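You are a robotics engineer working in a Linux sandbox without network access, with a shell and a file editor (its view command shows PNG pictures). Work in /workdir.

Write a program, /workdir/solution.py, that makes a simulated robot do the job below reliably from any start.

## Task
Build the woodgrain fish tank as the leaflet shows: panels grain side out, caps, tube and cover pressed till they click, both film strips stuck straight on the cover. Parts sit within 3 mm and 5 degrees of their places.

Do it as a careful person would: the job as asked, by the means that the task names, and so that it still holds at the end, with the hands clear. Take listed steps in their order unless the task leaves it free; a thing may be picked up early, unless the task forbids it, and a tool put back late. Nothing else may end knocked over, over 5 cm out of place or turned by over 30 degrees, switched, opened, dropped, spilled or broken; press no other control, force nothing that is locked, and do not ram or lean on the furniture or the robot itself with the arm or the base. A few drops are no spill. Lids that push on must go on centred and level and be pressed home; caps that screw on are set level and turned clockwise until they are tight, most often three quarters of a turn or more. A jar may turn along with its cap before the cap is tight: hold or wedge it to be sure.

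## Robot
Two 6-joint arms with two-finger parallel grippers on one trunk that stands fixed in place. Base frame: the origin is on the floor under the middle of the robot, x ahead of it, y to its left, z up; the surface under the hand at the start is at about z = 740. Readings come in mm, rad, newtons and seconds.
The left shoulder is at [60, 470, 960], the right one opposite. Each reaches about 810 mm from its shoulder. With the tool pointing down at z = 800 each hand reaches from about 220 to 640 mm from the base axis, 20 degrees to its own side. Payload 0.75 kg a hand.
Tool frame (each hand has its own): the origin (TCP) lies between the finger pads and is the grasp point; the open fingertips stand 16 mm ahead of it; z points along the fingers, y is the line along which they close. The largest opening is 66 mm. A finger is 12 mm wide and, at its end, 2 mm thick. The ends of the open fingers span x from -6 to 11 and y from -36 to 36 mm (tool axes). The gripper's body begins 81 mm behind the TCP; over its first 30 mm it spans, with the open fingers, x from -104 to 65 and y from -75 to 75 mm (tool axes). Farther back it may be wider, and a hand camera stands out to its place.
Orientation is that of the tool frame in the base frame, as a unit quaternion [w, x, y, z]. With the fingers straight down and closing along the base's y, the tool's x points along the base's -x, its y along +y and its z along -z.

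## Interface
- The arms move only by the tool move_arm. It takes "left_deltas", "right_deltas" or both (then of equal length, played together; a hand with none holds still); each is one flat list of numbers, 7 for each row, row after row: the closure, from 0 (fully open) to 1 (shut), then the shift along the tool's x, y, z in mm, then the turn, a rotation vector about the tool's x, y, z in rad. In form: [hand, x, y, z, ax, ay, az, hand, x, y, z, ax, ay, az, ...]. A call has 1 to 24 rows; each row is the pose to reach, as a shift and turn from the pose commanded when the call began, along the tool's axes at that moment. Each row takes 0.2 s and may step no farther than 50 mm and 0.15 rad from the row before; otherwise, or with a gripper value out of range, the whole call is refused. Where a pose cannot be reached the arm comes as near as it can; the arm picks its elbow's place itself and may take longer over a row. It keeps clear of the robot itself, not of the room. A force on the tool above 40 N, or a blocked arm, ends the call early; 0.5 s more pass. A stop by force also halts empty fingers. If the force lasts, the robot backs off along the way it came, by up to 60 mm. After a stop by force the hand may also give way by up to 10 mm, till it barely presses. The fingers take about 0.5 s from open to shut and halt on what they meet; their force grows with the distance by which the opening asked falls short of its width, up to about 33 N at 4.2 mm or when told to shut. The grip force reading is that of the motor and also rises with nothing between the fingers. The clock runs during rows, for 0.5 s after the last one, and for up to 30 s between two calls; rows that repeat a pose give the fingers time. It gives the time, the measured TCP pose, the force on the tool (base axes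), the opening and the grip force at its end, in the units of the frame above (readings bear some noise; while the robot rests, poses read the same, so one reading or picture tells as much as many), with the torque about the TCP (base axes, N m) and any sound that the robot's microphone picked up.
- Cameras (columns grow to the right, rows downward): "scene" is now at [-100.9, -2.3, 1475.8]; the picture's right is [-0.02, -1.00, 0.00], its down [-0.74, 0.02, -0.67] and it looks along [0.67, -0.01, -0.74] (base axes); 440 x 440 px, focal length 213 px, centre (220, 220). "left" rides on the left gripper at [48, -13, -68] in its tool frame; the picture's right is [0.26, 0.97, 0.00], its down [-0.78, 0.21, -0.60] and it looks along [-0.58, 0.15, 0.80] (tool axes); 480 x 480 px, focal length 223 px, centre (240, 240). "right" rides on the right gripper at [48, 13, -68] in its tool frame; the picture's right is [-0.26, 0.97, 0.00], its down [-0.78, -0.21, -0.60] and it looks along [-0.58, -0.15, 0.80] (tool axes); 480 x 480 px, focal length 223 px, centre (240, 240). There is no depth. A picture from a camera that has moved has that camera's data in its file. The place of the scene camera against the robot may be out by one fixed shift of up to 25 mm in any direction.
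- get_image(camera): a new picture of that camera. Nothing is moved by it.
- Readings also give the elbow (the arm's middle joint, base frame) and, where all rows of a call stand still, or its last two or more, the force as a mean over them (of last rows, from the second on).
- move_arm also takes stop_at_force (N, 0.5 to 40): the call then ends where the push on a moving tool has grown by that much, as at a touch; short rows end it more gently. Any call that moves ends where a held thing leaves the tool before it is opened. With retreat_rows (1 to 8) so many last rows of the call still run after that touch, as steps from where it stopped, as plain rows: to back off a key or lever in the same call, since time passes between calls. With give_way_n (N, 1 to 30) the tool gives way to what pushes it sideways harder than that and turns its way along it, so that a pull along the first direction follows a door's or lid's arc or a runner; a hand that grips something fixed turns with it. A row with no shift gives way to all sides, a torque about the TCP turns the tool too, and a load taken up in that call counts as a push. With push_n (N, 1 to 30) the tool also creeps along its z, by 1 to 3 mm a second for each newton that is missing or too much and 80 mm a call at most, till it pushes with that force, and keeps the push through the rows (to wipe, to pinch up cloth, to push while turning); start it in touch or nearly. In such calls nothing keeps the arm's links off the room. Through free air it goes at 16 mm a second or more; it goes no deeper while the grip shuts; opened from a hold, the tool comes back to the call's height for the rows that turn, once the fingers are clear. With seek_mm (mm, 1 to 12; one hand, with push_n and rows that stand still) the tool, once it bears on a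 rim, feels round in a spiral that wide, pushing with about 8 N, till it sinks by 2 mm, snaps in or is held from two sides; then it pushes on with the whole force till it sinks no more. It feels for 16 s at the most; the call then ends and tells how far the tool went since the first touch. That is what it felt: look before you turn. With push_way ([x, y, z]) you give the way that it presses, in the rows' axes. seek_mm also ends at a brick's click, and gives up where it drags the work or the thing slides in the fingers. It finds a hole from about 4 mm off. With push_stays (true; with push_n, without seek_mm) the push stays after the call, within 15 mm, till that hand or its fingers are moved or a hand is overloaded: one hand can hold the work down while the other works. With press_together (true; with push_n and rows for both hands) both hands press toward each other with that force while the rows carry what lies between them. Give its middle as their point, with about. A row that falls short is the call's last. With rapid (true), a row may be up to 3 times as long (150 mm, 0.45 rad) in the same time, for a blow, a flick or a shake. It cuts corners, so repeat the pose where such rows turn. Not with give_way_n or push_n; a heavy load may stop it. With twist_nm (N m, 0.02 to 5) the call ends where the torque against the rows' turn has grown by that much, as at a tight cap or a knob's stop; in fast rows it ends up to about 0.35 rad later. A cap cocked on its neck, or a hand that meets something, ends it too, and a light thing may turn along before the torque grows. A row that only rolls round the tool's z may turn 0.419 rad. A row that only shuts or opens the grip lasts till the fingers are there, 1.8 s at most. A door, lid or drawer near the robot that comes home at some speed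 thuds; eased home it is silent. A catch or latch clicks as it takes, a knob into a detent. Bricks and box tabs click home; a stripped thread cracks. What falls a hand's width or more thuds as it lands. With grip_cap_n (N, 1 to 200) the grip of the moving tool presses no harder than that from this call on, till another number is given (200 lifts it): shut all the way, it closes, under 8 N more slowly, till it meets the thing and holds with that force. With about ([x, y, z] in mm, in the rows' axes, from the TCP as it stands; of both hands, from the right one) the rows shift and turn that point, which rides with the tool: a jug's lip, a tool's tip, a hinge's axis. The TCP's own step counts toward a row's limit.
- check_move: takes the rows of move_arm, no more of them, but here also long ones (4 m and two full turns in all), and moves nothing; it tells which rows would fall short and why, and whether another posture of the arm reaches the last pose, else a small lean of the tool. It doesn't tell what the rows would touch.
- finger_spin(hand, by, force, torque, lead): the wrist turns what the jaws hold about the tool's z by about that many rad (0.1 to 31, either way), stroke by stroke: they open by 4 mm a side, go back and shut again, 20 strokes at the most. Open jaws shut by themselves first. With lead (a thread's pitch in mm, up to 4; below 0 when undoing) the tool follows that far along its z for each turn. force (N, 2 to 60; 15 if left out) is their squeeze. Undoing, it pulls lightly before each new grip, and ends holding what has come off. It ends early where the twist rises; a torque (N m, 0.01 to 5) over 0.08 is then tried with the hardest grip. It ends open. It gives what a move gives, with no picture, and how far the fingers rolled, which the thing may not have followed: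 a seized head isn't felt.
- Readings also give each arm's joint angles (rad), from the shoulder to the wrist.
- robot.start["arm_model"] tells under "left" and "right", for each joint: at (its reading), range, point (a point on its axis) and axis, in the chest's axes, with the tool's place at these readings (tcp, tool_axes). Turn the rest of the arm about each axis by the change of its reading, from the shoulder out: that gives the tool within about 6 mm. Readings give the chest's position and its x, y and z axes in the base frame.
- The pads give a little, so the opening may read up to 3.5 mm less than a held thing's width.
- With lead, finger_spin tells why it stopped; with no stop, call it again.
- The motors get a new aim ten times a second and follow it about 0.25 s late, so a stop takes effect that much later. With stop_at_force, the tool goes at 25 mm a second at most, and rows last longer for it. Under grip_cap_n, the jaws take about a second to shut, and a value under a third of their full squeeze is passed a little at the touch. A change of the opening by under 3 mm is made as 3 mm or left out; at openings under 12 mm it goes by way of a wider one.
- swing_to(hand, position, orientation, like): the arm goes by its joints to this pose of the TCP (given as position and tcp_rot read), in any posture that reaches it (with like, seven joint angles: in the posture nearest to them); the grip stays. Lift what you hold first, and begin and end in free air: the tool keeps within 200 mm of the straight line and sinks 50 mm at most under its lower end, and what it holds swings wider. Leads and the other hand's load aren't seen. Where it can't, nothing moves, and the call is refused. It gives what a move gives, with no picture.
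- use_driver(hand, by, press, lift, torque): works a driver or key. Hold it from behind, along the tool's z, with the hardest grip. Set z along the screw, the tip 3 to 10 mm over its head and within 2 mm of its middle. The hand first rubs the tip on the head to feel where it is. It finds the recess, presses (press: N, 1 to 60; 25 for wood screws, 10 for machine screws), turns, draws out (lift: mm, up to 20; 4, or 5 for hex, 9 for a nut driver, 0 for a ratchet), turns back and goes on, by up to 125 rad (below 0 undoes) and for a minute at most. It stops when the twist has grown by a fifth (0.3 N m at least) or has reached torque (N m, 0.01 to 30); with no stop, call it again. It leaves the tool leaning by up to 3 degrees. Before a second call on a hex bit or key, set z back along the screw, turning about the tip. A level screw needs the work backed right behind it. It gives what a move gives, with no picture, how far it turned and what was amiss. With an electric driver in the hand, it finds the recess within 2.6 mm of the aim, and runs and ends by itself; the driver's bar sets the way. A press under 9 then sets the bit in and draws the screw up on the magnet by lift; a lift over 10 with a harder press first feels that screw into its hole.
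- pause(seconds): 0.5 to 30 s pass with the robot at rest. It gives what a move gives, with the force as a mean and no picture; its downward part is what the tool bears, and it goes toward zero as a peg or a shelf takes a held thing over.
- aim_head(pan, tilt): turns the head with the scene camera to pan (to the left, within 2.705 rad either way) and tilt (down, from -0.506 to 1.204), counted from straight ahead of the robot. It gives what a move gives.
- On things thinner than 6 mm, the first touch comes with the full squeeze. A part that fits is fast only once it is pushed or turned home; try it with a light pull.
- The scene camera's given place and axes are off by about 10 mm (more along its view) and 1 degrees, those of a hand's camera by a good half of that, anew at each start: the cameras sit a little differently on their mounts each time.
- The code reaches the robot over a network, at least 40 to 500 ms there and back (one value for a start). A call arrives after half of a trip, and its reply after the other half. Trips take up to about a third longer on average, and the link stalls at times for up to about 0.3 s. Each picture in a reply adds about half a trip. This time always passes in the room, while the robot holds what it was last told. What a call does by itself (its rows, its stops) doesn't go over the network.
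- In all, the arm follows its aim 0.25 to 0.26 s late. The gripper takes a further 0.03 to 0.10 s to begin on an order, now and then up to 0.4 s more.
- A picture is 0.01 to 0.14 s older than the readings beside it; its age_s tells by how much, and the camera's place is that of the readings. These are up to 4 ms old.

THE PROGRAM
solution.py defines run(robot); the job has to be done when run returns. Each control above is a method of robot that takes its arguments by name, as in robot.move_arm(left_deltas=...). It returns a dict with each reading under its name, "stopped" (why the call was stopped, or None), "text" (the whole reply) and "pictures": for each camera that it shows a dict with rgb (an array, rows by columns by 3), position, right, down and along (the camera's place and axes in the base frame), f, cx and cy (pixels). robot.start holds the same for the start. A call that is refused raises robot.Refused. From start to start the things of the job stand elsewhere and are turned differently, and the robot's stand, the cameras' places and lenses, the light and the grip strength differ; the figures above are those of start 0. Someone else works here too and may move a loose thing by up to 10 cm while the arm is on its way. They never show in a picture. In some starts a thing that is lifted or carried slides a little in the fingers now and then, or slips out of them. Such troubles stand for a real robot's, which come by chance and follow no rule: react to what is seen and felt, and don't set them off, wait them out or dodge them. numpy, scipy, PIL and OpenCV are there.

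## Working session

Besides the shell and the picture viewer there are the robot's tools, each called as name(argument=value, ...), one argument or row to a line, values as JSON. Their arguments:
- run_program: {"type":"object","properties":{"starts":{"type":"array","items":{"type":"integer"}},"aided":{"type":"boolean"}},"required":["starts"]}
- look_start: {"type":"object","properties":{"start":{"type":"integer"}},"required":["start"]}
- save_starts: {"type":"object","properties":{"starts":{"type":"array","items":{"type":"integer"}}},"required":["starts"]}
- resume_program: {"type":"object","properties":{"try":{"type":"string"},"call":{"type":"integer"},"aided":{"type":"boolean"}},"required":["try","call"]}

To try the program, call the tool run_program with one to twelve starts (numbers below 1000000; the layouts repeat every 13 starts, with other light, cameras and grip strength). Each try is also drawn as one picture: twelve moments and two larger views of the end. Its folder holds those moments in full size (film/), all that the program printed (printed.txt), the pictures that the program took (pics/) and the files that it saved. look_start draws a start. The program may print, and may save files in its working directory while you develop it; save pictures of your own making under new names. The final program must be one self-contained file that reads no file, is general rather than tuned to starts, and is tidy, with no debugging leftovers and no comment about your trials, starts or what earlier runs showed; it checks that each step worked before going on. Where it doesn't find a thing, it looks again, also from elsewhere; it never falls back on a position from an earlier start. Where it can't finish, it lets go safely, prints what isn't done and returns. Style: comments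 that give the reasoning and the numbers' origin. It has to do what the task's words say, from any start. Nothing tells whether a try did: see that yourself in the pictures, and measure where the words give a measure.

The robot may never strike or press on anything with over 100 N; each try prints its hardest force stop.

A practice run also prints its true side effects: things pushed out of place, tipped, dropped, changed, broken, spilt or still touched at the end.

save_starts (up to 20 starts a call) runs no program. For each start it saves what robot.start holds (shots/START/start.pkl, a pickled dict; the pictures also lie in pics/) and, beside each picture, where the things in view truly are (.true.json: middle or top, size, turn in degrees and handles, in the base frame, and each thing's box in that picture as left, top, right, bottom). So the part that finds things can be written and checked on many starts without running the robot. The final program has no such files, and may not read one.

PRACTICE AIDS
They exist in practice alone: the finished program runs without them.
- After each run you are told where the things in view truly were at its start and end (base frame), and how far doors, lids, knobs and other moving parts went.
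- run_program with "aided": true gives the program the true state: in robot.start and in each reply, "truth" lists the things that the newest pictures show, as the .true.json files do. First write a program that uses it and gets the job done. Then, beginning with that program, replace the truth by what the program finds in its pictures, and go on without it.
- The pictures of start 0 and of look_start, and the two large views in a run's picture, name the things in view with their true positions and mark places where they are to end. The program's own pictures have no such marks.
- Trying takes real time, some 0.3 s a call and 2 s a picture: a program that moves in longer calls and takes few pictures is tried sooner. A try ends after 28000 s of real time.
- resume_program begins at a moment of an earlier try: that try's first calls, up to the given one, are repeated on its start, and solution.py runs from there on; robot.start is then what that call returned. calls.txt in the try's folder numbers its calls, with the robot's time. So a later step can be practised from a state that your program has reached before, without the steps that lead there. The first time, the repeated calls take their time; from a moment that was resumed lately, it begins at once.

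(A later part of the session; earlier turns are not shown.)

```bash
cd /workdir; ls; ls src dev exp bak | head -120; wc -l src/*.py; cat dev/ed.py; cat dev/mk.sh
```

```text
bak
dev
exp
pics
runs
shots
solution.py
src
start0
t.py
t2.py
tr.py
v
bak:
10.tgz
12.tgz
13.tgz
14.tgz
15.tgz
16.tgz
17.tgz
18.tgz
19.tgz
20.tgz
21.tgz
22.tgz
23.tgz
24.tgz
final_039.py
final_051.py

dev:
along.py
along2.py
alongv.py
an.py
ba10.pkl
ba2.pkl
ba3.pkl
base0.py
base1.py
bundle.py
c.py
cal.py
cal10.pkl
cal2.pkl
cal3.pkl
capw.py
capyaw.py
capz.py
case.txt
ck.py
creep.py
d.sh
dabf.py
dry.py
ed.py
ends.py
ew.py
ew2.py
faces.py
fake.py
fingers.py
first.py
fm.sh
fmap.py
fs.py
fw.py
glare.py
glare2.py
hh.py
hid.py
hs.py
inh.py
jl.py
lag.py
layouts.py
lib.py
lm.py
log.py
ls.py
mem.py
mk.sh
mont.py
moved.py
near.py
ortho.py
ov.py
parts_D.py
ph.py
pics.py
pm.py
pr.py
pv.py
rd.py
rect.py
refind.py
rel.py
replay.py
resume.txt
rp.py
rs.sh
rv.py
seat.py
selfgap.py
setd.py
sf.py
slide.py
slides.py
slips.py
smap.py
spill.py
st.py
sw.py
t_dry.py
t_find.py
t_path.py
tr.py
truths.pkl
tube.py
views.py
w.py
zm.py

exp:
drop.py
e1.py
e2.py
e3.py
e4.py
e5.py
e6.py
flat.py
   157 src/10_geom.py
    72 src/20_shapes.py
   139 src/25_parts.py
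   384 src/30_vision.py
   228 src/40_arm.py
   198 src/45_bench.py
   248 src/50_find.py
   249 src/55_plan.py
   186 src/60_skills.py
   176 src/65_handle.py
   330 src/70_build.py
   275 src/75_film.py
    43 src/80_job.py
  2685 total
def sub(f,a,b):
    f=f if '/' in f else __import__('glob').glob(f'/workdir/src/{f}*')[0]
    s=open(f).read(); assert s.count(a)==1,(f,a,s.count(a)); open(f,'w').write(s.replace(a,b))
def between(f,a,b,new):
    """replaces from the start of a up to (not including) b; b=None: to the end"""
    f=f if '/' in f else __import__('glob').glob(f'/workdir/src/{f}*')[0]
    s=open(f).read(); assert s.count(a)==1,(f,a,s.count(a)); i=s.index(a); j=len(s) if b is None else s.index(b,i+1); open(f,'w').write(s[:i]+new+s[j:])
#!/bin/bash
# mk.sh [experiment file]: development build; mk.sh final: the finished program
cd /workdir
if [ "$1" = final ]; then cat src/*.py > solution.py; else cat src/*.py dev/log.py "$@" > solution.py; echo 'run=spied(run)' >> solution.py; fi
python3 -c "compile(open('solution.py').read(),'solution.py','exec')" && wc -l solution.py
```

```bash
cd /workdir; cat src/25_parts.py src/55_plan.py
```

```text
# A thing's frame: the origin under its middle, x away from the robot and y to the
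# left when it stands as in the leaflet. Outer sizes are the kit's and the task's;
# the details were measured in close pictures.

def finger_shape(sign):
    """A finger, from its gripping face: the blade as it looks, its end at its full 2 mm, and the root."""
    blade = [(x, y, 13.5) for x in (-0.4, 9.9) for y in (0.1, 0.4)]
    blade += [(-22, 5.9, -48.1), (-22, 25, -48.1), (19.5, 6.2, -36.1), (19.5, 23.3, -36.1)]
    root = [(x, y, z) for x, z in ((19, -34), (26, -42), (28, -50), (25, -58), (-23, -45), (-25, -90), (18, -90))
            for y in (4.5, 24.5 if z > -40 else 29)]
    return [Piece(np.array(blade) * [1, sign, 1], "dark side"),
            box((-0.4, 9.9), (0, 2 * sign), (0, 13.5), "unknown", glass=True),
            Piece(np.array(root) * [1, sign, 1], "unknown", edges=False)]


def palm_shape(side):
    """The fingers' rail, the motor, the block on the back, the camera and the wrist."""
    blocks = (((-30, 29), span(75), (-118, -81)), ((-27, 30), span(20), (-165, -118)),
              ((-104, -27), span(42), (-152, -100)), ((38, 65), span(12, -14 * SIDE[side]), (-88, -63)))
    return [box(*block, "unknown", edges=False) for block in blocks] + [
        lathe([(44, -235), (44, -150)], "unknown", sides=8, edges=False)]


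def forearm_shape():
    """From the wrist back to the elbow."""
    return [lathe([(42, -FOREARM), (42, 0)], "unknown", sides=8, edges=False)]


BOARD = np.array([170.0, 430.0])  # half sizes of the green board
TABLE = -9.0  # the table's top, from the board's


def board_shape():
    return [box(span(BOARD[0]), span(BOARD[1]), (TABLE, 0), ("board", "table"), creases=True)]


def table_shape():
    """The table, as far as it matters round the board."""
    return [box((-190, 430), (-600, 520), (-50, TABLE), "table", edges=False)]


def platform_shape():
    """What the arms stand on, in the base frame; check_move refuses poses up to x = 182 and z = 836."""
    return [box((-300, 195), span(700), (600, 850), "unknown", glass=True)]


def leaflet_shape():
    """It leans on its stand like a tent."""
    return [Piece([(x, y, z) for x, z in ((-96, 0), (0, 265), (96, 0)) for y in span(210)], "print", edges=False)]


RACK_SLOTS = (-57, -19, 19, 57)


def rack_shape():
    return [box(span(72), span(50), (0, 8), "wood", edges=False)] + [
        box(span(2.5, x + side), span(50), (8, 18), "wood", edges=False) for x in RACK_SLOTS for side in (-5, 5)]


def block_shape():
    return [box(span(40), span(60), (0, 23.5), "unknown", edges=False)]


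def rest_shape():
    return [box(span(18), span(50), (0, 8), "wood", edges=False)] + [
        box(span(4, x), span(4, y), (8, 25), "wood", edges=False) for x in (-13, 13) for y in (-44, 44)]


FOLD, TAB = 66.0, 22.0  # where a film strip's end bends, and its length from there
DROOP = -6.5  # degrees by which the ends are bent where they overhang the block
ON_BLOCK = shift(z=24.5)


def strip_shape(bend):
    """Its grained face. The ends are bent up by so many degrees."""
    end = apply(shift(y=FOLD) @ turn(0, bend * DEG), list(itertools.product(span(13.5), (0, TAB), (0.2, 0.5))))
    return [box(span(13.5), span(FOLD), (0.2, 0.5), "grain"), Piece(end, "grain"), Piece(end * [1, -1, 1], "grain")]


def panel_shape(length):
    """The grain faces -x."""
    return [box(span(2), span(length / 2), (0, 40), lambda normal: GRAIN if normal[0] < -0.5 else PALE, creases=True)]


POSTS = [(67.5 * sx, 107.5 * sy) for sx in (1, -1) for sy in (1, -1)]
FLOOR, POST_TOP = 8.0, 48.0


def plinth_shape():
    """A floor and four posts, each with a peg and with two grooves, 6 mm wide and deep."""
    pieces = [box(span(75), span(115), (0, FLOOR), BLACK, 1.0)]
    for x, y in POSTS:
        for xs, ys in ((span(6), span(6)), ((-6, -3), (-12, 6)), ((3, 6), (-12, 6)),
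                       ((-12, 6), (-6, -3)), ((-12, 6), (3, 6))):
            pieces.append(box(x + np.sign(x) * np.array(xs), y + np.sign(y) * np.array(ys),
                              (FLOOR - 1, POST_TOP), BLACK, 1.0))
        pieces.append(lathe([(2.9, 47), (2.9, 55), (2, 56)], BLACK, shift(x, y), 12))
    return pieces


def tank_shape():
    """Only the black rim shows reliably; the glass is there to be kept clear of."""
    walls = [wall for s in (-1, 1) for wall in (((s * 60, s * 57), span(100)), (span(60), (s * 100, s * 97)))]
    return ([box(*wall, (110, 120), "dark side") for wall in walls]
            + [box(*wall, (0, 110), "unknown", glass=True) for wall in walls])


HANDLE, PADS, LAMP = -30.0, 30.0, 35.0  # their places behind the hood's middle


def hood_shape():
    """Lip, plate, handle and reflector; at each end a pad for the cover, a socket and a clip."""
    pieces = [box(span(56), span(96), (0, 5), "dark side", edges=False),
              box(span(62), span(102), (4.2, 9), BLACK, 1.2),
              box(span(5.8, HANDLE), span(21.8), (8, 26.7), BLACK, 1.0),
              box(span(16, PADS), span(66), (8, 9.3), "silver")]
    for s in (-1, 1):
        pieces += [box(span(24, PADS), (s * 69, s * 92), (9, 13), "dark", edges=False),
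                   box(span(11, LAMP), (s * 69, s * 78), (12, 31), ("white", "unknown"), 0.5)]
        pieces += [box(span(2.5, LAMP + x), span(3, s * 58), (8, 25), "unknown", edges=False) for x in span(10.5)]
    return pieces


def cover_shape():
    outline = ((28, 0), (28, 30), (-6, 30), (-28, 8), (-28, 0))
    return [Piece([(x, y, z) for x, z in outline for y in span(95)], BLACK, creases=True)]


def tube_shape():
    """Its origin is the middle of its axis."""
    return [lathe([(radius, first), (radius, last)], paint, turn(0, np.pi / 2), 24)
            for radius, first, last, paint in ((7.75, -58, 58, "white"), (8, 58, 68, "chrome"), (8, -68, -58, "chrome"))]


def cap_shape():
    dome = [(7.6 * np.cos(a), 12 + 7.2 * np.sin(a)) for a in np.array([0, 20, 40, 60, 80]) * DEG]
    return [lathe([(7.1, 0), (7.6, 0.5), *dome], "gold")]


# ----------------------------------------------------------------------------
# Planning: clear ways, good viewpoints, and which hand takes a part how.
# ----------------------------------------------------------------------------

class Room:
    """All that stands in a hand's way, as (piece, pose) pairs. A plan once made is checked
    with less `care`, so that a millimetre's correction doesn't overthrow it."""

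    def __init__(self, placed, care=1.0):
        self.care = care
        corners = [apply(T, piece.points) for piece, T in placed]
        self.low, self.high = np.array([c.min(0) for c in corners]), np.array([c.max(0) for c in corners])
        self.planes = [np.c_[piece.normals, piece.offsets] @ inv(T) for piece, T in placed]

    def admits(self, pose, points, margins):
        points = apply(pose, points)
        margins = np.broadcast_to(margins, len(points))
        low, high = points - margins[:, None], points + margins[:, None]
        for k in np.flatnonzero(((self.low < high.max(0)) & (self.high > low.min(0))).all(1)):
            near = ((self.low[k] < high) & (self.high[k] > low)).all(1)
            if ((points[near] @ self.planes[k][:, :3].T + self.planes[k][:, 3]).max(1) < margins[near]).any():
                return False
        return True

    def admits_arm(self, arm, angles, opening, extra=0.0):
        points, margins = arm.cloud(angles, opening)
        return np.isfinite(arm.strain(angles)) and self.admits(arm.pose_at(angles), points, self.care * margins + extra)

    def crowds(self, arm, angles, opening):
        """Whether the hand has less than 2.5 times the room that it needs."""
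        points, margins = arm.cloud(angles, opening)
        return not self.admits(arm.pose_at(angles), points, margins + 1.5 * np.minimum(margins, 6))


def standing(bench, without=None):
    """The pieces of all that no hand carries."""
    return [(piece, pose) for body in bench.solids() if not body.hand and not body.rides_on(without)
            for pose in [body.pose] for piece in body.pieces]


def carried(bench, arm):
    return [(piece, body.pose) for body in bench.solids() if body.hand is arm.tool for piece in body.pieces]


def clear_path(arm, goal, room, spare):
    """The shortest of a few paths up, over and down, by the joints, that keeps clear; else a detour.

    The margin grows to `spare` with the distance from the ends, as the arm cuts corners on its way."""
    def lifts(q):
        tucked = np.where([0, 1, 1, 0, 0, 0], PARK, q)
        straight = [arm.eased(arm.solve(shift(-z / 5, 0, z) @ arm.pose_at(q))) for z in (25, 80, 140) if arm.held]
        return [q, *straight, q - [0, 0.1, 0, 0, 0, 0], q - [0, 0.25, 0, 0, 0, 0], (q + tucked) / 2, tucked]

    def length(corners):
        """A load is also kept low, as it would tumble if it slipped out high up."""
        top = max(arm.pose_at(q)[2, 3] for q in corners) if arm.held else 0
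        return np.linalg.norm(np.diff(corners, axis=0) * [1, 1, 0.6, 0.3, 0.3, 0.2], axis=1).sum() + top / 150

    def passes(q, margin):
        points, margins = arm.cloud(q, arm.width)
        pose = arm.pose_at(q)
        return room.admits(pose, points, margins + margin) and (
            not arm.held or room.admits(pose @ arm.held.local, arm.held.skin, margin))

    def detours(q):
        options = q + arm.tool.world.random.normal(size=(40, 6)) * 0.25 - [0.1, 0.1, 0, 0, 0, 0]
        return itertools.islice((q for q in options if np.isfinite(arm.strain(q)) and passes(q, spare)), 12)

    def candidates():
        yield from sorted(([start, a, b, goal] for a in lifts(start) for b in lifts(goal)), key=length)
        yield from ([start, a, lifts(a)[-1], lifts(goal)[-1], goal] for a in detours(start))
        yield from ([start, lifts(start)[-1], lifts(b)[-1], b, goal] for b in detours(goal))

    start = arm.tool.angles
    for corners in candidates():
        fine = np.vstack([np.linspace(a, b, 8) for a, b in zip(corners, corners[1:])])
        places = np.r_[0, np.cumsum(strides(arm.side, fine))]
        ticks = np.linspace(0, places[-1], int(places[-1] / 15) + 2)[1:]
        path = resample(fine, places, ticks)
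        margins = np.minimum(0.2 * np.minimum(ticks, places[-1] - ticks), spare)
        if all(passes(path[i], margins[i]) for i in np.argsort(-margins)[:-1]):
            return list(path)
    return None


def uncertainty(part, other, cov):
    """How unsure the part's place on another thing is, in mm, in the worst direction at its ends."""
    ends = apply(part.pose, [part.skin.min(0), part.skin.max(0)])
    gain = part.gain() - other.gain()
    G = np.vstack([gain[:3] + np.cross(gain[3:].T, end).T for end in ends])
    return np.sqrt(np.linalg.eigvalsh(G @ cov @ G.T)[-1] / 2)


def viewpoints(arm, room, focus, farthest):
    """Joint angles, drawn at random, at which the arm's camera has a point in view."""
    count = 4000
    draw = functools.partial(arm.tool.world.random.uniform, size=count)
    poses = np.tile(np.eye(4), (count, 1, 1))
    poses[:, :3, :3] = Rotation.from_euler("ZYX", np.c_[draw(-3.2, 3.2), draw(2.2, 3.6), draw(-0.7, 0.7)]).as_matrix()
    # The fingers leave the upper half of the picture free.
    spots = unit(np.c_[draw(-0.3, 0.3), draw(-0.6, 0), np.ones(count)]) * draw(130, farthest)[:, None]
    poses[:, :3, 3] = focus - np.einsum("nij,nj->ni", poses[:, :3, :3], apply(arm.camera.local, spots))
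    options = arm.solve(poses)
    return (q for q in options[arm.strain(options) < 1] if room.admits_arm(arm, q, OPEN, 25))


def best_viewpoint(arm, options, part, other, lens):
    """The joint angles at which the arm's camera tells most about where the part is on the other thing."""
    bench = part.world

    def doubt_left(angles):
        saved, joints, width = bench.save(), arm.tool.joints, arm.width
        arm.stand(arm.reading_for(angles), OPEN)
        # The picture has to show both, not lean on what is thought to be known of either.
        for body in (part, bench.plinth):
            body.doubt([3, 3, 2, 0.5, 0.5, 1])
        marks = bench.marks(lens, [body for body in bench.bodies() if body is part or body.rides_on(bench.plinth)])
        H = marks.slopes()[marks.sure] / 1.2
        left = uncertainty(part, other, np.linalg.solve(np.eye(len(bench.cov)) + bench.cov @ (H.T @ H), bench.cov))
        arm.stand(joints, width)
        bench.restore(saved)
        return left

    return min(options, key=doubt_left)


def way_out(arm, part, pose, grasp, room):
    """Shifts that take the hand, with or without the part, from a grasp into free air:
    straight up or, for a small part under something, out from under it first."""
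    tool = pose @ grasp.pose
    if not (part.stands or room.admits_arm(arm, arm.solve(tool), grasp.width)):
        return None  # open fingers may straddle a peg that they meet once they are shut on a panel
    back = -30 * unit(tool[:3, 2] * [1, 1, 0]) + 2 * EZ
    for shifts in [[part.rise * EZ]] + [[back, back + part.rise * EZ]] * int(part.small):
        steps = [shift(*s) for a, b in zip([2 * EZ * bool(part.hand)] + shifts, shifts) for s in np.linspace(a, b, 4)]
        if (all(room.admits_arm(arm, arm.solve(step @ tool), grasp.opening + 2 * room.care) for step in steps)
                and not (part.small and not all(room.admits(step @ pose, part.middle[None], 7) for step in steps[1:]))):
            return shifts
    return None


class Holds:
    """The ways to hold a part at some poses, with their costs. Reach is worked out for all
    at once; whether there is room for the hand, only for those that come into question."""

    def __init__(self, part, hands, poses, room):
        self.part, self.hands, self.poses, self.room, self.extras = part, hands, poses, room, {}
        self.strains = np.tile([grasp.penalty / 2 for _, grasp in hands], (len(poses), 1))
        for arm in {arm for arm, _ in hands}:
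            own = [k for k, hand in enumerate(hands) if hand[0] is arm]
            tools = np.array(poses)[:, None] @ np.array([hands[k][1].pose for k in own])
            self.strains[:, own] += np.maximum(*(arm.strain(arm.solve(shift(z=z) @ tools)) for z in (0, part.rise)))
        self.costs = self.strains.copy()

    def confirm(self, i, k):
        """Looks into the room round a hold. Tells whether its cost stands."""
        (arm, grasp), pose, part = self.hands[k], self.poses[i], self.part
        key = arm, (pose @ grasp.pose).round(2).tobytes()
        if key not in self.extras:
            opening = grasp.opening if part.stands else grasp.width
            crowded = not part.small and self.room.crowds(arm, arm.solve(pose @ grasp.pose), opening)
            self.extras[key] = 1.5 * crowded if way_out(arm, part, pose, grasp, self.room) else np.inf
        cost, self.costs[i, k] = self.costs[i, k], self.strains[i, k] + self.extras[key]
        return cost == self.costs[i, k]


# One hand's carrying of a part to a pose.
Leg = collections.namedtuple("Leg", "cost arm grasp start goal")


def overhang(grasp):
    """How far out toward the part's +y end the palm stands."""
    return grasp.pose[1, 3] - 100 * grasp.pose[1, 2]


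def legs(starts, goals, end=0):
    """The possible legs between two sets of holds, the cheapest first. With an `end`
    (1 or -1), only those that leave the other end of the part free."""
    unused = np.array([np.inf if end * overhang(grasp) < -25 else 0.0 for _, grasp in starts.hands])
    while True:
        costs = starts.costs.min(0) + goals.costs.min(0) + unused
        k = costs.argmin()
        i, j = starts.costs[:, k].argmin(), goals.costs[:, k].argmin()
        if np.isinf(costs[k]):
            return
        if starts.confirm(i, k) and goals.confirm(j, k):
            unused[k] = np.inf
            yield Leg(costs[k], *starts.hands[k], starts.poses[i], goals.poses[j])


def free_spots(part, room):
    """Places on the board, with room round them, where a part can be set down to be gripped anew."""
    for x, y in itertools.product(range(-120, 121, 40), range(-360, 361, 40)):
        spot = part.world.board.pose @ shift(x, y, -part.skin[:, 2].min())
        if not part.small:
            poses = [spot @ pose for pose in turned(np.eye(4), 0, 360, 30)]
            yield from ([pose] for pose in poses if room.admits(pose @ shift(z=9), part.skin, 8))
        elif abs(y) < 210 and room.admits(spot, [[0, 0, 23]], 22):
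            if part.hand or part.toppled:
                yield from ([spot @ rest] for rest in part.rests[1:])
            yield [spot @ pose for pose in turned(np.eye(4), 0, 360, 15)]


def meeting_spots():
    """Poses in the air between the arms at which one hand may pass a part to the other."""
    for y, yaw, roll in itertools.product((-80, 80), range(0, 360, 30), (0, -45, 45)):
        yield [shift(380, y, 950) @ turn(2, yaw * DEG) @ turn(1, roll * DEG)]


def hands_pass(first, second, rise):
    """Whether the taking hand can come in beside the giving one, and that one then draw back."""
    def angles(leg, back):
        return leg.arm.solve(first.goal @ leg.grasp.pose @ shift(z=-back))

    return np.isfinite(first.arm.strain(angles(first, rise))) and all(
        Room(first.arm.pieces(angles(first, a), first.grasp.opening)).admits_arm(second.arm, angles(second, b), 40, 20)
        for a, b in ((0, 0), (0, rise), (rise, 0)))


def plan_route(part, goals, arms, regrip=None, last_hands=None):
    """The best single leg from where the part is to one of the goals; or the best
    two, with a `regrip` between them that is either "on the board" or "in the air"."""
    room, any_hands = Room(standing(part.world, part), 0.3 if part.hand else 1), list(itertools.product(arms, part.grasps))
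    first_hands = [(arm, arm.grasp._replace(pose=inv(part.local))) for arm in arms if arm.held is part] or any_hands
    here = Holds(part, first_hands, [part.pose], room)
    if part.hand:
        here.costs[:], here.confirm = 0, lambda i, k: True
    if not regrip:
        return list(itertools.islice(legs(here, Holds(part, first_hands, goals, room)), 1))

    there, routes, rests = Holds(part, last_hands or any_hands, goals, room), [], regrip == "on the board"
    spots, ends, tries = (free_spots(part, room), [0], 1) if rests else (meeting_spots(), [1, -1], 18 if part.hand else 6)
    for spot, end in itertools.product(spots, ends):
        seconds = list(itertools.islice(legs(Holds(part, there.hands, spot[:1], room), there, end), tries))
        firsts = itertools.islice(legs(here, Holds(part, first_hands, spot, room), -end), tries) if seconds else []
        routes += [[a, b] for a in firsts for b in seconds
                   if rests or (a.arm is not b.arm and hands_pass(a, b, part.rise))]
    return min(routes, key=lambda route: route[0].cost + route[1].cost, default=None)


def plan_pass(panel, arms):
    """The two legs by which a panel gets to the other hand. That one keeps its palm well out over an end,
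    so that there is room to pass it back. Given the choice, each hand takes the end that it needs at the
    short panels' seats: with the grain toward the robot, that is the end on the other hand's side."""
    hands = [(arm, grasp) for arm in arms for grasp in panel.grasps
             if abs(overhang(grasp)) > 78 and (panel.hand or overhang(grasp) * SIDE[arm.side] < 0)]
    return plan_route(panel, sum(meeting_spots(), []), arms, "in the air", hands)
```

```bash
cd /workdir; cat src/45_bench.py src/65_handle.py src/70_build.py | cut -c1-140 | head -420
```

```text
# ----------------------------------------------------------------------------
# The kit: how each part can lie and be gripped, and where it belongs.
# ----------------------------------------------------------------------------

# The tool's pose on the part, the width gripped, the opening to come with, and a penalty. Where there is
# little to hold on to, the hand sinks by some mm more before it shuts, till the fingertips are on the board.
Grasp = collections.namedtuple("Grasp", "pose width opening penalty sink", defaults=[0])

TILTS = np.arange(-60, 61, 7.5) * DEG
# The corners of a fingertip, and the middle of the pad behind it.
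TIP_CORNERS, TIP = np.array([[-0.4, 0, 13.5], [9.9, 0, 13.5]]), np.array([4.6, 0, 8])
PALMS = skin(palm_shape("left") + palm_shape("right"), 8)


def pinches(point, closing, width, play, penalty=0.0, down=-EZ, sink=0):
    """Grasps at every tilt about the closing line and with the hand either way round.
    The pads lie over the point, and the fingertips reach just as far down as it."""
    grasps = []
    for sign, tilt in itertools.product((1, -1), TILTS):
        pose = np.eye(4)
        pose[:3, :3] = np.column_stack([np.cross(sign * closing, down), sign * closing, down])
        pose = pose @ turn(1, tilt)
        reach = ((TIP_CORNERS - TIP) @ pose[:3, :3].T @ down).max()
        pose[:3, 3] = point - reach * down - pose[:3, :3] @ TIP
        grasps.append(Grasp(pose, width, min(width + 2 * play, OPEN), penalty + 0.6 * tilt ** 2, sink))
    return grasps


def turned(rest, first, last, step=5):
    return [turn(2, yaw * DEG) @ rest for yaw in range(first, last, step)]


ANY_WAY, EITHER_END = turned(np.eye(4), 0, 360), turned(np.eye(4), -90, 90)


class Part(Node):
    """A loose thing. `rests` are the poses in which it can lie on a flat top; lifted by `rise`,
    it is clear of its holder or seat, and an empty hand is clear of it. `presses` are the ways
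    to bear on its top. One that doesn't stand would fall over or roll if it were set down; a limp
    one has its shape, and can be taken, only where it lies on the block."""

    def __init__(self, world, name, pieces, rests, grasps=(), presses=(), rise=45.0, stands=True, limp=False):
        super().__init__(world, name, world.board, pieces=pieces)
        self.rests, self.presses, self.rise, self.stands, self.limp = rests, presses, rise, stands, limp
        # A hand that leans far over would touch the part with its palm or its camera.
        body = Room([(piece, np.eye(4)) for piece in pieces])
        self.grasps = [grasp for grasp in grasps if body.admits(grasp.pose, PALMS, 5)]
        corners = np.vstack([piece.points for piece in pieces])
        self.middle, self.radius = (corners.min(0) + corners.max(0)) / 2, np.linalg.norm(np.ptp(corners, axis=0)) / 2
        self.small, self.skin = self.radius < 50, skin(pieces, max(self.radius / 25, 3))
        self.found = self.sought = False
        self.inspected_at = np.inf  # where it last was looked at closely
        self.balked = 0  # how often it wouldn't go home since it was last gripped

    @property
    def centre(self):
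        return apply(self.pose, self.middle)

    @property
    def inspected(self):
        return np.linalg.norm(self.centre - self.inspected_at) < 12

    @property
    def toppled(self):
        return self.small and not self.hand and self.pose[2, 2] < 0.5

    @property
    def group(self):
        """The part and all that is built on it."""
        return [part for part in self.world.parts if part.rides_on(self)]

    @property
    def doubled(self):
        """Whether it has been fitted onto another panel, cap or strip, so that its middle lies within that one."""
        likes = [other for other in self.world.parts if other.found and other is not self and other.name[-3:] == self.name[-3:]]
        return any((np.abs(apply(inv(other.pose), self.centre) - other.middle) < np.ptp(other.skin, axis=0) / 2 + 1.5).all()
                   for other in likes)

    def mark(self, found):
        for part in self.group:
            part.found, part.sought = found, False

    def tire_of(self, used):
        """Makes a grasp and its likes dearer, so that a second try doesn't fail as the first did."""
        self.grasps, self.presses = (
            [g._replace(penalty=g.penalty + (np.abs((g.pose - used.pose) * [60, 60, 60, 1]).max() < 10)) for g in grasps]
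            for grasps in (self.grasps, self.presses))

    def unsettle(self, mm):
        """It may have slid by about so much: between the pads, or on what it stands on."""
        if self.hand:
            self.doubt(mm * np.array([1, 0.1, 1, 0.2, 2, 0.2]), inv(self.local) @ shift(*TIP))
        else:
            self.doubt(mm * np.array([1, 1, 0.1, 0.05, 0.05, 0.5]), inv(self.pose) @ shift(*self.pose[:3, 3]))


def make_panel(world, length):
    # By its faces anywhere along the top; one that lies flat, across its edges.
    places = np.arange(-90, 91, 15.0)
    places = places[np.abs(places) < length / 2 - 10]
    grasps = [g for y in places for g in pinches([0, y, 21], EX, 4, 6, (y / 60) ** 2)]
    grasps += [g for y in places for s in (-1, 1) for g in pinches([-s, y, 20], EZ, 40, 5, 3, s * EX, sink=4.5)]
    rests = [rest for s in (-1, 1) for rest in turned(shift(z=2) @ turn(1, s * np.pi / 2) @ shift(z=-20), -90, 90)]
    name = "long panel" if length > 150 else "short panel"
    return Part(world, name, panel_shape(length), rests, grasps, rise=62, stands=False)


def make_cap(world):
    ways = [turn(2, a)[:3, 0] for a in np.arange(0, 180, 15) * DEG]
    grasps = [g for closing in ways for g in pinches([0, 0, 3.5], closing, 15, 5)]
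    # Where room is short, it is taken higher up and with less play.
    grasps += [g for closing in ways for g in pinches([0, 0, 6.5], closing, 15, 3, 1.5)]
    # One that lies on its side, with its x down, is taken by its sides, so near its top that the
    # fingertips don't stick out under it once it is upright; or else from end to end.
    for down, closing in (turn(2, roll * DEG)[:3, :2].T for roll in (0, -20, 20)):
        grasps += pinches((5.5 - 8 * abs(down[1])) * down + 10.5 * EZ, closing, 15, 3, 0.5 + abs(down[1]), down)
    grasps += pinches([5, 0, 9.6], EZ, 19, 5, 2, EX)
    rests = [np.eye(4), *turned(shift(-9, 0, 7.6) @ turn(1, np.pi / 2), 0, 360, 45)]
    # Fingertips 6 mm apart straddle the dome's top; wider apart, they would cock the cap. Their ends have to be level.
    presses = [Grasp(shift(z=12) @ pose @ shift(*-6.6 * EZ - TIP_CORNERS.mean(0)), 0, 6, (lean / 20) ** 2)
               for lean in range(-24, 25, 8) for pose in turned(turn(0, np.pi + lean * DEG), 0, 360, 20)]
    return Part(world, "cap", cap_shape(), rests, grasps, presses)


def make_tube(world):
    # Its seat is at the end of the arms' reach, so the hand may also lean round it toward the robot.
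    grasps = [g for lean in (0, 15) for closing, _, up in [turn(1, -lean * DEG)[:3, :3].T] for y in range(-30, 31, 15)
              for g in pinches(y * EY - (5.5 - lean / 15) * up, closing, 15, 6, (y / 30) ** 2 + lean / 40, -up)]
    return Part(world, "tube", tube_shape(), turned(shift(z=8), -90, 90), grasps, pinches([0, 0, 6.5], EX, 0, 4.5), stands=False)


SIGHTS = 14  # the filter keeps track of where so many past pictures were taken from


class Bench(World):
    """The green board and all that stands on or round it."""

    def __init__(self):
        super().__init__()
        self.board = Node(self, "board", pieces=board_shape())
        self.viewpoints = itertools.cycle([Node(self, "viewpoint") for _ in range(SIGHTS)])
        self.complete_sights = []  # those of the first search that found all parts
        self.platform = Fixture(self, "platform", pieces=platform_shape())
        self.table = Fixture(self, "table", self.board, pieces=table_shape())
        self.rack = Fixture(self, "rack", self.board, shift(-68, 280), rack_shape())
        self.block = Fixture(self, "block", self.board, shift(-107.5, 0), block_shape())
        self.rest = Fixture(self, "rest", self.board, shift(-110, -300), rest_shape())

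        self.plinth = Part(self, "plinth", plinth_shape(), EITHER_END, [
            g for x, y in POSTS for closing in (EX, EY)
            for g in pinches([x, y, 26] - 3 * np.sign([x, y, 0]) * closing, closing, 18, 8)])
        self.panels = [make_panel(self, length) for length in (121, 121, 201, 201)]
        self.caps = [make_cap(self) for _ in POSTS]
        self.tank = Part(self, "tank", tank_shape(), EITHER_END,
                         [g for x in span(58.5) for g in pinches([x, 0, 94], EX, 3, 9)], rise=75)
        self.hood = Part(self, "hood", hood_shape(), ANY_WAY,
                         pinches([HANDLE, 0, 12], EX, 12, 7) + pinches([HANDLE, 0, 12], EY, 44, 8, 1.0))
        self.tube = make_tube(self)
        self.cover = Part(self, "cover", cover_shape(), ANY_WAY,
                          [g for y in range(-45, 46, 15) for g in pinches([0, y, 1.5], EX, 56, 5, (y / 30) ** 2, sink=3)],
                          [g for pose in turned(np.eye(4), 0, 180, 45) for g in pinches([4, 0, 30], pose[:3, 0], 0, 4.5)])
        self.strips = [Part(self, "film strip", strip_shape(DROOP), turned(ON_BLOCK, -90, 90), limp=True) for _ in range(2)]
        self.leaflet = Part(self, "leaflet", leaflet_shape(), turned(np.eye(4), -40, 41))
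        # Of things of one colour the larger comes first, as the smaller would fit into its outline.
        self.parts = [self.leaflet, self.plinth, self.hood, self.cover, self.tank,
                      *self.panels[::-1], *self.strips, self.tube, *self.caps]

        # What lies in a holder is first expected there; the panels lean 5 degrees in their slots.
        homes = [(panel, self.rack, shift(x, 0, 8) @ turn(1, -5 * DEG), [1, 2, 0.3, 0.1, 2, 0.3])
                 for panel, x in zip(self.panels, RACK_SLOTS)]
        homes += [(strip, self.block, shift(x) @ ON_BLOCK, [1, 1, 0.5, 0.1, 0.1, 0.5])
                  for strip, x in zip(self.strips, span(27.5))]
        homes += [(self.tube, self.rest, shift(z=19), [1, 0.7, 0.5, 0.1, 0, 0.3])]
        for part, holder, local, sigmas in homes:
            part.put(holder, local, sigmas)
            part.found = True

    def bodies(self):
        return [self.board] + [part for part in self.parts if part.found]

    def floor(self, x, y):
        """The height of the broad top or post, if any, on which a small thing would come to lie."""
        height, plinth_tops = ground(x, y), [(self.plinth, which) for which in (0, 1, 7, 13, 19)]
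        for body, which in ((self.rack, 0), (self.block, 0), *plinth_tops, (self.hood, 1)):
            if body.found:
                slab, frame = body.pieces[which], inv(self.board.pose) @ body.pose
                low, high = slab.points.min(0), slab.points.max(0)
                places = apply(inv(frame), np.stack([x, y, height], -1))
                over = ((places > low) & (places < high))[..., :2].all(-1)
                height = np.where(over, height + high[2] - places[..., 2], height)
        return height


def ground(x, y):
    """The height of the board, or of the table beside it."""
    return np.where((np.abs(x) < BOARD[0]) & (np.abs(y) < BOARD[1]), 0.0, TABLE)


# ----------------------------------------------------------------------------
# Taking, passing and setting down
# ----------------------------------------------------------------------------

class Handler(Scout):
    def reach(self, arm, pose, speed=70.0, within=1.5, tries=3):
        """A straight move through free air, repeated while the readings show it to be off."""
        for _ in range(tries):
            require(self.rig.follow({arm: arm.line(pose)}, speed), "stopped on the way")
            if np.linalg.norm(untwist(inv(pose) @ arm.tool.pose) * [1, 1, 1, 80, 80, 80]) < within:
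                break

    def clasp(self, arm, part, grasp):
        """Shuts the fingers. They centre the part and turn its faces to theirs."""
        self.rig.grip({arm: 0.0})
        if not arm.feels(grasp):
            self.rig.grip({arm: grasp.opening})
            return False
        off = untwist(shift(*-TIP) @ inv(arm.tool.pose) @ part.pose @ grasp.pose @ shift(*TIP))
        local = shift(*TIP) @ twist(off * [1, 0, 1, 0, 1, 0]) @ shift(*-TIP) @ inv(grasp.pose)
        part.put(arm.tool, local, [1.5, 0.5, 1.5, 1, 2, 1], inv(local) @ shift(*TIP))
        arm.held, arm.grasp, part.balked = part, grasp, 0
        return True

    def approach(self, part, arm, grasp):
        """Brings the open hand over the part, looks closely, and goes down round it."""
        def way():
            require(part.found, f"the {part.name} has been moved")
            if part.hand:
                return [-part.rise * (part.pose @ grasp.pose)[:3, 2]]
            shifts = way_out(arm, part, part.pose, grasp, Room(standing(self.bench, part), 0.3))
            require(shifts, f"no room round the {part.name}")
            return shifts

        if not part.hand:
            self.make_way_for(arm)
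        part.tire_of(grasp)
        for _ in range(2):
            hover = shift(*way()[-1]) @ part.pose @ grasp.pose
            self.travel_to_look(arm, arm.solve(hover), grasp.opening)
            share, _ = self.look(arm.camera).supports[part]
            if part.small and grasp.width and share < 0.8 and not part.inspected:
                self.inspect(part, arm)
                raise Trouble(f"the {part.name} needed a closer look")
            shifts = way()
            if np.linalg.norm(hover[:3, 3] - shifts[-1] - (part.pose @ grasp.pose)[:3, 3]) < 6:
                break
        self.rig.grip({arm: grasp.opening})
        for step in shifts[-2::-1]:
            self.reach(arm, shift(*step) @ part.pose @ grasp.pose)
        self.reach(arm, part.pose @ grasp.pose)
        return shifts

    def withdraw(self, arm, shifts):
        start = arm.tool.pose
        for step in shifts:
            # Fingers that come off a dome which had spread them stop as if they had dropped it.
            if not self.rig.follow({arm: arm.line(shift(*step) @ start)}, 70):
                require(not arm.held, "stopped on the way")
                self.reach(arm, shift(*step) @ start, tries=1)

    def pick(self, part, arm, grasp):
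        shifts = self.approach(part, arm, grasp)
        if grasp.sink:
            self.rig.follow({arm: arm.line(shift(z=-grasp.sink) @ part.pose @ grasp.pose)}, 15, free=False)
        gripped, part.inspected_at = self.clasp(arm, part, grasp), np.inf
        for other in self.bench.panels:
            if part in self.bench.panels and other.parent is self.bench.rack:
                other.doubt([2.5, 0.5, 0, 0, 1.5, 0.5])  # shutting on one panel, the fingers may shove the whole rack
        self.withdraw(arm, shifts)
        require(gripped, f"missed the {part.name}")
        self.look(arm.camera)

    def let_go(self, arm, parent, local, sigmas):
        """Opens the hand, which leaves the part at about that pose on the parent, and takes it away upward."""
        part, arm.held = arm.held, None
        self.rig.grip({arm: arm.grasp.opening})
        part.put(parent, local, sigmas, inv(local) @ shift(*local[:3, 3]))
        self.withdraw(arm, [45 * EZ])

    def set_down(self, arm, goal, rest=None):
        """Lets the part go at the goal, from where it settles into its pose of rest."""
        part, board = arm.held, self.bench.board
        self.make_way_for(arm)
        self.travel(arm, arm.solve(shift(z=part.rise) @ goal @ inv(part.local)))
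        self.look(arm.camera)
        self.reach(arm, shift(z=6) @ goal @ inv(part.local))
        self.rig.follow({arm: arm.line(shift(z=-1.5) @ goal @ inv(part.local))}, 20, free=False)
        doubt = 3 if part.stands else 7
        self.let_go(arm, board, inv(board.pose) @ (goal if rest is None else rest), [doubt, doubt, 0.5, 0.3, 0.3, 3])
        self.look(arm.camera)

    def put_aside(self, arm):
        """Sets a part down wherever there is room. One that has slid or turned in the
        fingers is let go a little higher, or askew, if the hand would else meet the board."""
        part = arm.held
        spots = np.array([pose for spot in free_spots(part, Room(standing(self.bench))) for pose in spot])
        for share, fall in itertools.product((0, 0.5, 1), (0, 4, 8, 16)) if len(spots) else ():
            askew = twist(share * untwist(arm.grasp.pose @ part.local))
            lift = shift(z=fall + part.skin[:, 2].min() - apply(askew, part.skin)[:, 2].min())
            for leg in plan_route(part, lift @ spots @ askew, [arm]):
                return self.set_down(arm, leg.goal, inv(lift) @ leg.goal @ inv(askew))
        raise Trouble(f"no place to set down the {part.name}")

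    def hand_over(self, first, second):
        giver, taker, part = first.arm, second.arm, first.arm.held
        self.make_way_for(giver)
        self.travel(giver, giver.solve(first.goal @ inv(part.local)))
        self.approach(part, taker, second.grasp)
        if self.clasp(taker, part, second.grasp):
            giver.held = None
            self.rig.grip({giver: giver.grasp.opening})
            part.unsettle(2)
        empty = giver if taker.held else taker
        self.withdraw(empty, [-part.rise * empty.tool.pose[:3, 2]])
        require(taker.held, f"the other hand missed the {part.name}")
        self.stand_aside(giver)

    def give_up_grip(self, arm, goals):
        """Frees a hand so that its part can be taken anew. That is best done on the board, where
        all of it can be seen again. But a panel would fall over there, and goes to the other hand."""
        part, arms = arm.held, self.rig.arms
        if part in self.bench.panels:
            route = plan_pass(part, arms)
            return self.hand_over(*route) if route else self.put_aside(arm)
        route = plan_route(part, goals, arms, "on the board")
        return self.set_down(arm, route[0].goal) if route else self.put_aside(arm)

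    def slide(self, part, leg):
        """Drags a thing that is too heavy to lift by a corner."""
        arm, board = leg.arm, self.bench.board
        shifts = self.approach(part, arm, leg.grasp)
        if not self.clasp(arm, part, leg.grasp):
            self.withdraw(arm, shifts)
            raise Trouble(f"missed the {part.name}")
        start, level = arm.tool.pose, board.pose @ flattened(inv(board.pose) @ part.pose)
        goal = shift(z=1) @ leg.goal @ inv(level) @ start
        # The drag bends the soft arm by about 2 mm.
        self.rig.follow({arm: arm.line(shift(*2 * unit((goal - start)[:2, 3])) @ goal)}, 40, free=False)
        self.let_go(arm, board, flattened(inv(board.pose) @ arm.tool.pose @ inv(start) @ level), [8, 8, 0.3, 0.1, 0.1, 5])
        self.travel_to_look(arm, self.lookout(arm, 1))
        self.look(arm.camera)

    def recover(self):
        """After a trouble: notes what has slipped out, and lifts the hands into free air."""
        for arm in self.rig.arms:
            if arm.held and not arm.feels(arm.grasp):
                part, arm.held = arm.held, None
                part.hand_to(self.bench.board)
                part.mark(False)
                self.rig.grip({arm: arm.grasp.opening})
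            room, lifted = Room(standing(self.bench)), shift(z=55) @ arm.tool.pose
            free = (room.admits_arm(arm, arm.tool.angles, arm.width, 25)
                    and (not arm.held or room.admits(arm.held.pose, arm.held.skin, 10)))
            if not free and np.isfinite(arm.strain(arm.solve(lifted))):
                self.rig.follow({arm: arm.line(lifted)}, 50, free=False)
        for arm in self.rig.arms:
            if not arm.held:
                with contextlib.suppress(Trouble):
                    self.stand_aside(arm)

    def watch(self, arm, part, host, goal):
        """Brings the other hand's camera to where it best sees the part go to its goal."""
        other, focus = self.rig.other(arm), part.centre - 15 * EZ
        limbs = Room(arm.pieces(arm.tool.angles, OPEN) + arm.pieces(arm.solve(goal @ inv(part.local)), OPEN))
        # To keep clear of itself, the robot bends a hand's way aside when the other is within about 45 mm.
        for gap in (50, 25):
            clear = (q for q in viewpoints(other, self.room(other), focus, 300) if limbs.admits_arm(other, q, OPEN, gap))
            options = list(itertools.islice(clear, 30))
            if len(options) > 8:
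                break
        require(options, "no place to look from")
        self.travel_to_look(other, best_viewpoint(other, options, part, host, self.lenses[other]))
        return other.camera


# ----------------------------------------------------------------------------
# Fitting parts into their seats
# ----------------------------------------------------------------------------

# A part's place: its pose on the host, the way in (poses against that one), the height
# under which it counts as entered, and whether it has to be pressed till it clicks.
Seat = collections.namedtuple("Seat", "host pose way entered clicks")

HOME = 4.5  # a part that is home may still look up to so high above its place
SEATED = [0.8, 0.8, 0.4, 0.3, 0.3, 0.5]  # its play there, in mm and degrees


def straight_way(first, last):
    return [shift(z=first), shift(z=last)]


def tilted_way(length, entry, lead):
    """For a part with 1 mm of play lengthwise, too little to hit: one end goes in ahead and short
    of its stop, is pushed up to that, and so leaves all the play to the other end."""
    tilt = turn(0, -lead / length)
    return [shift(0, -2.5, entry + 6 + lead / 2) @ tilt, shift(0, -2.5, entry + lead / 5) @ tilt,
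            shift(0, 2, entry - lead / 6) @ tilt, shift(0, 1.5, entry - lead)]


def height(part, seat):
    """How far the part's highest end is above its place."""
    return (apply(part.pose, part.skin) - apply(seat.host.pose @ seat.pose, part.skin))[:, 2].max()


def beside(part, seat):
    """Whether the part's foot has gone past its seat on the outside; a panel's would then be 7 mm off."""
    foot = part.skin[part.skin[:, 2] < part.skin[:, 2].min() + 1]
    return np.linalg.norm((apply(part.pose, foot) - apply(seat.host.pose @ seat.pose, foot))[:, :2], axis=1).max() > 4.5


def distance(part, seat):
    return np.linalg.norm(part.centre - apply(seat.host.pose @ seat.pose, part.middle))


def taken(seat, parts):
    return any(part.seated and distance(part, seat) < 14 for part in parts)


class Builder(Handler):
    def stations(self):
        """Places to which the plinth can be slid, with their costs: first where it is, then the best ones.
```

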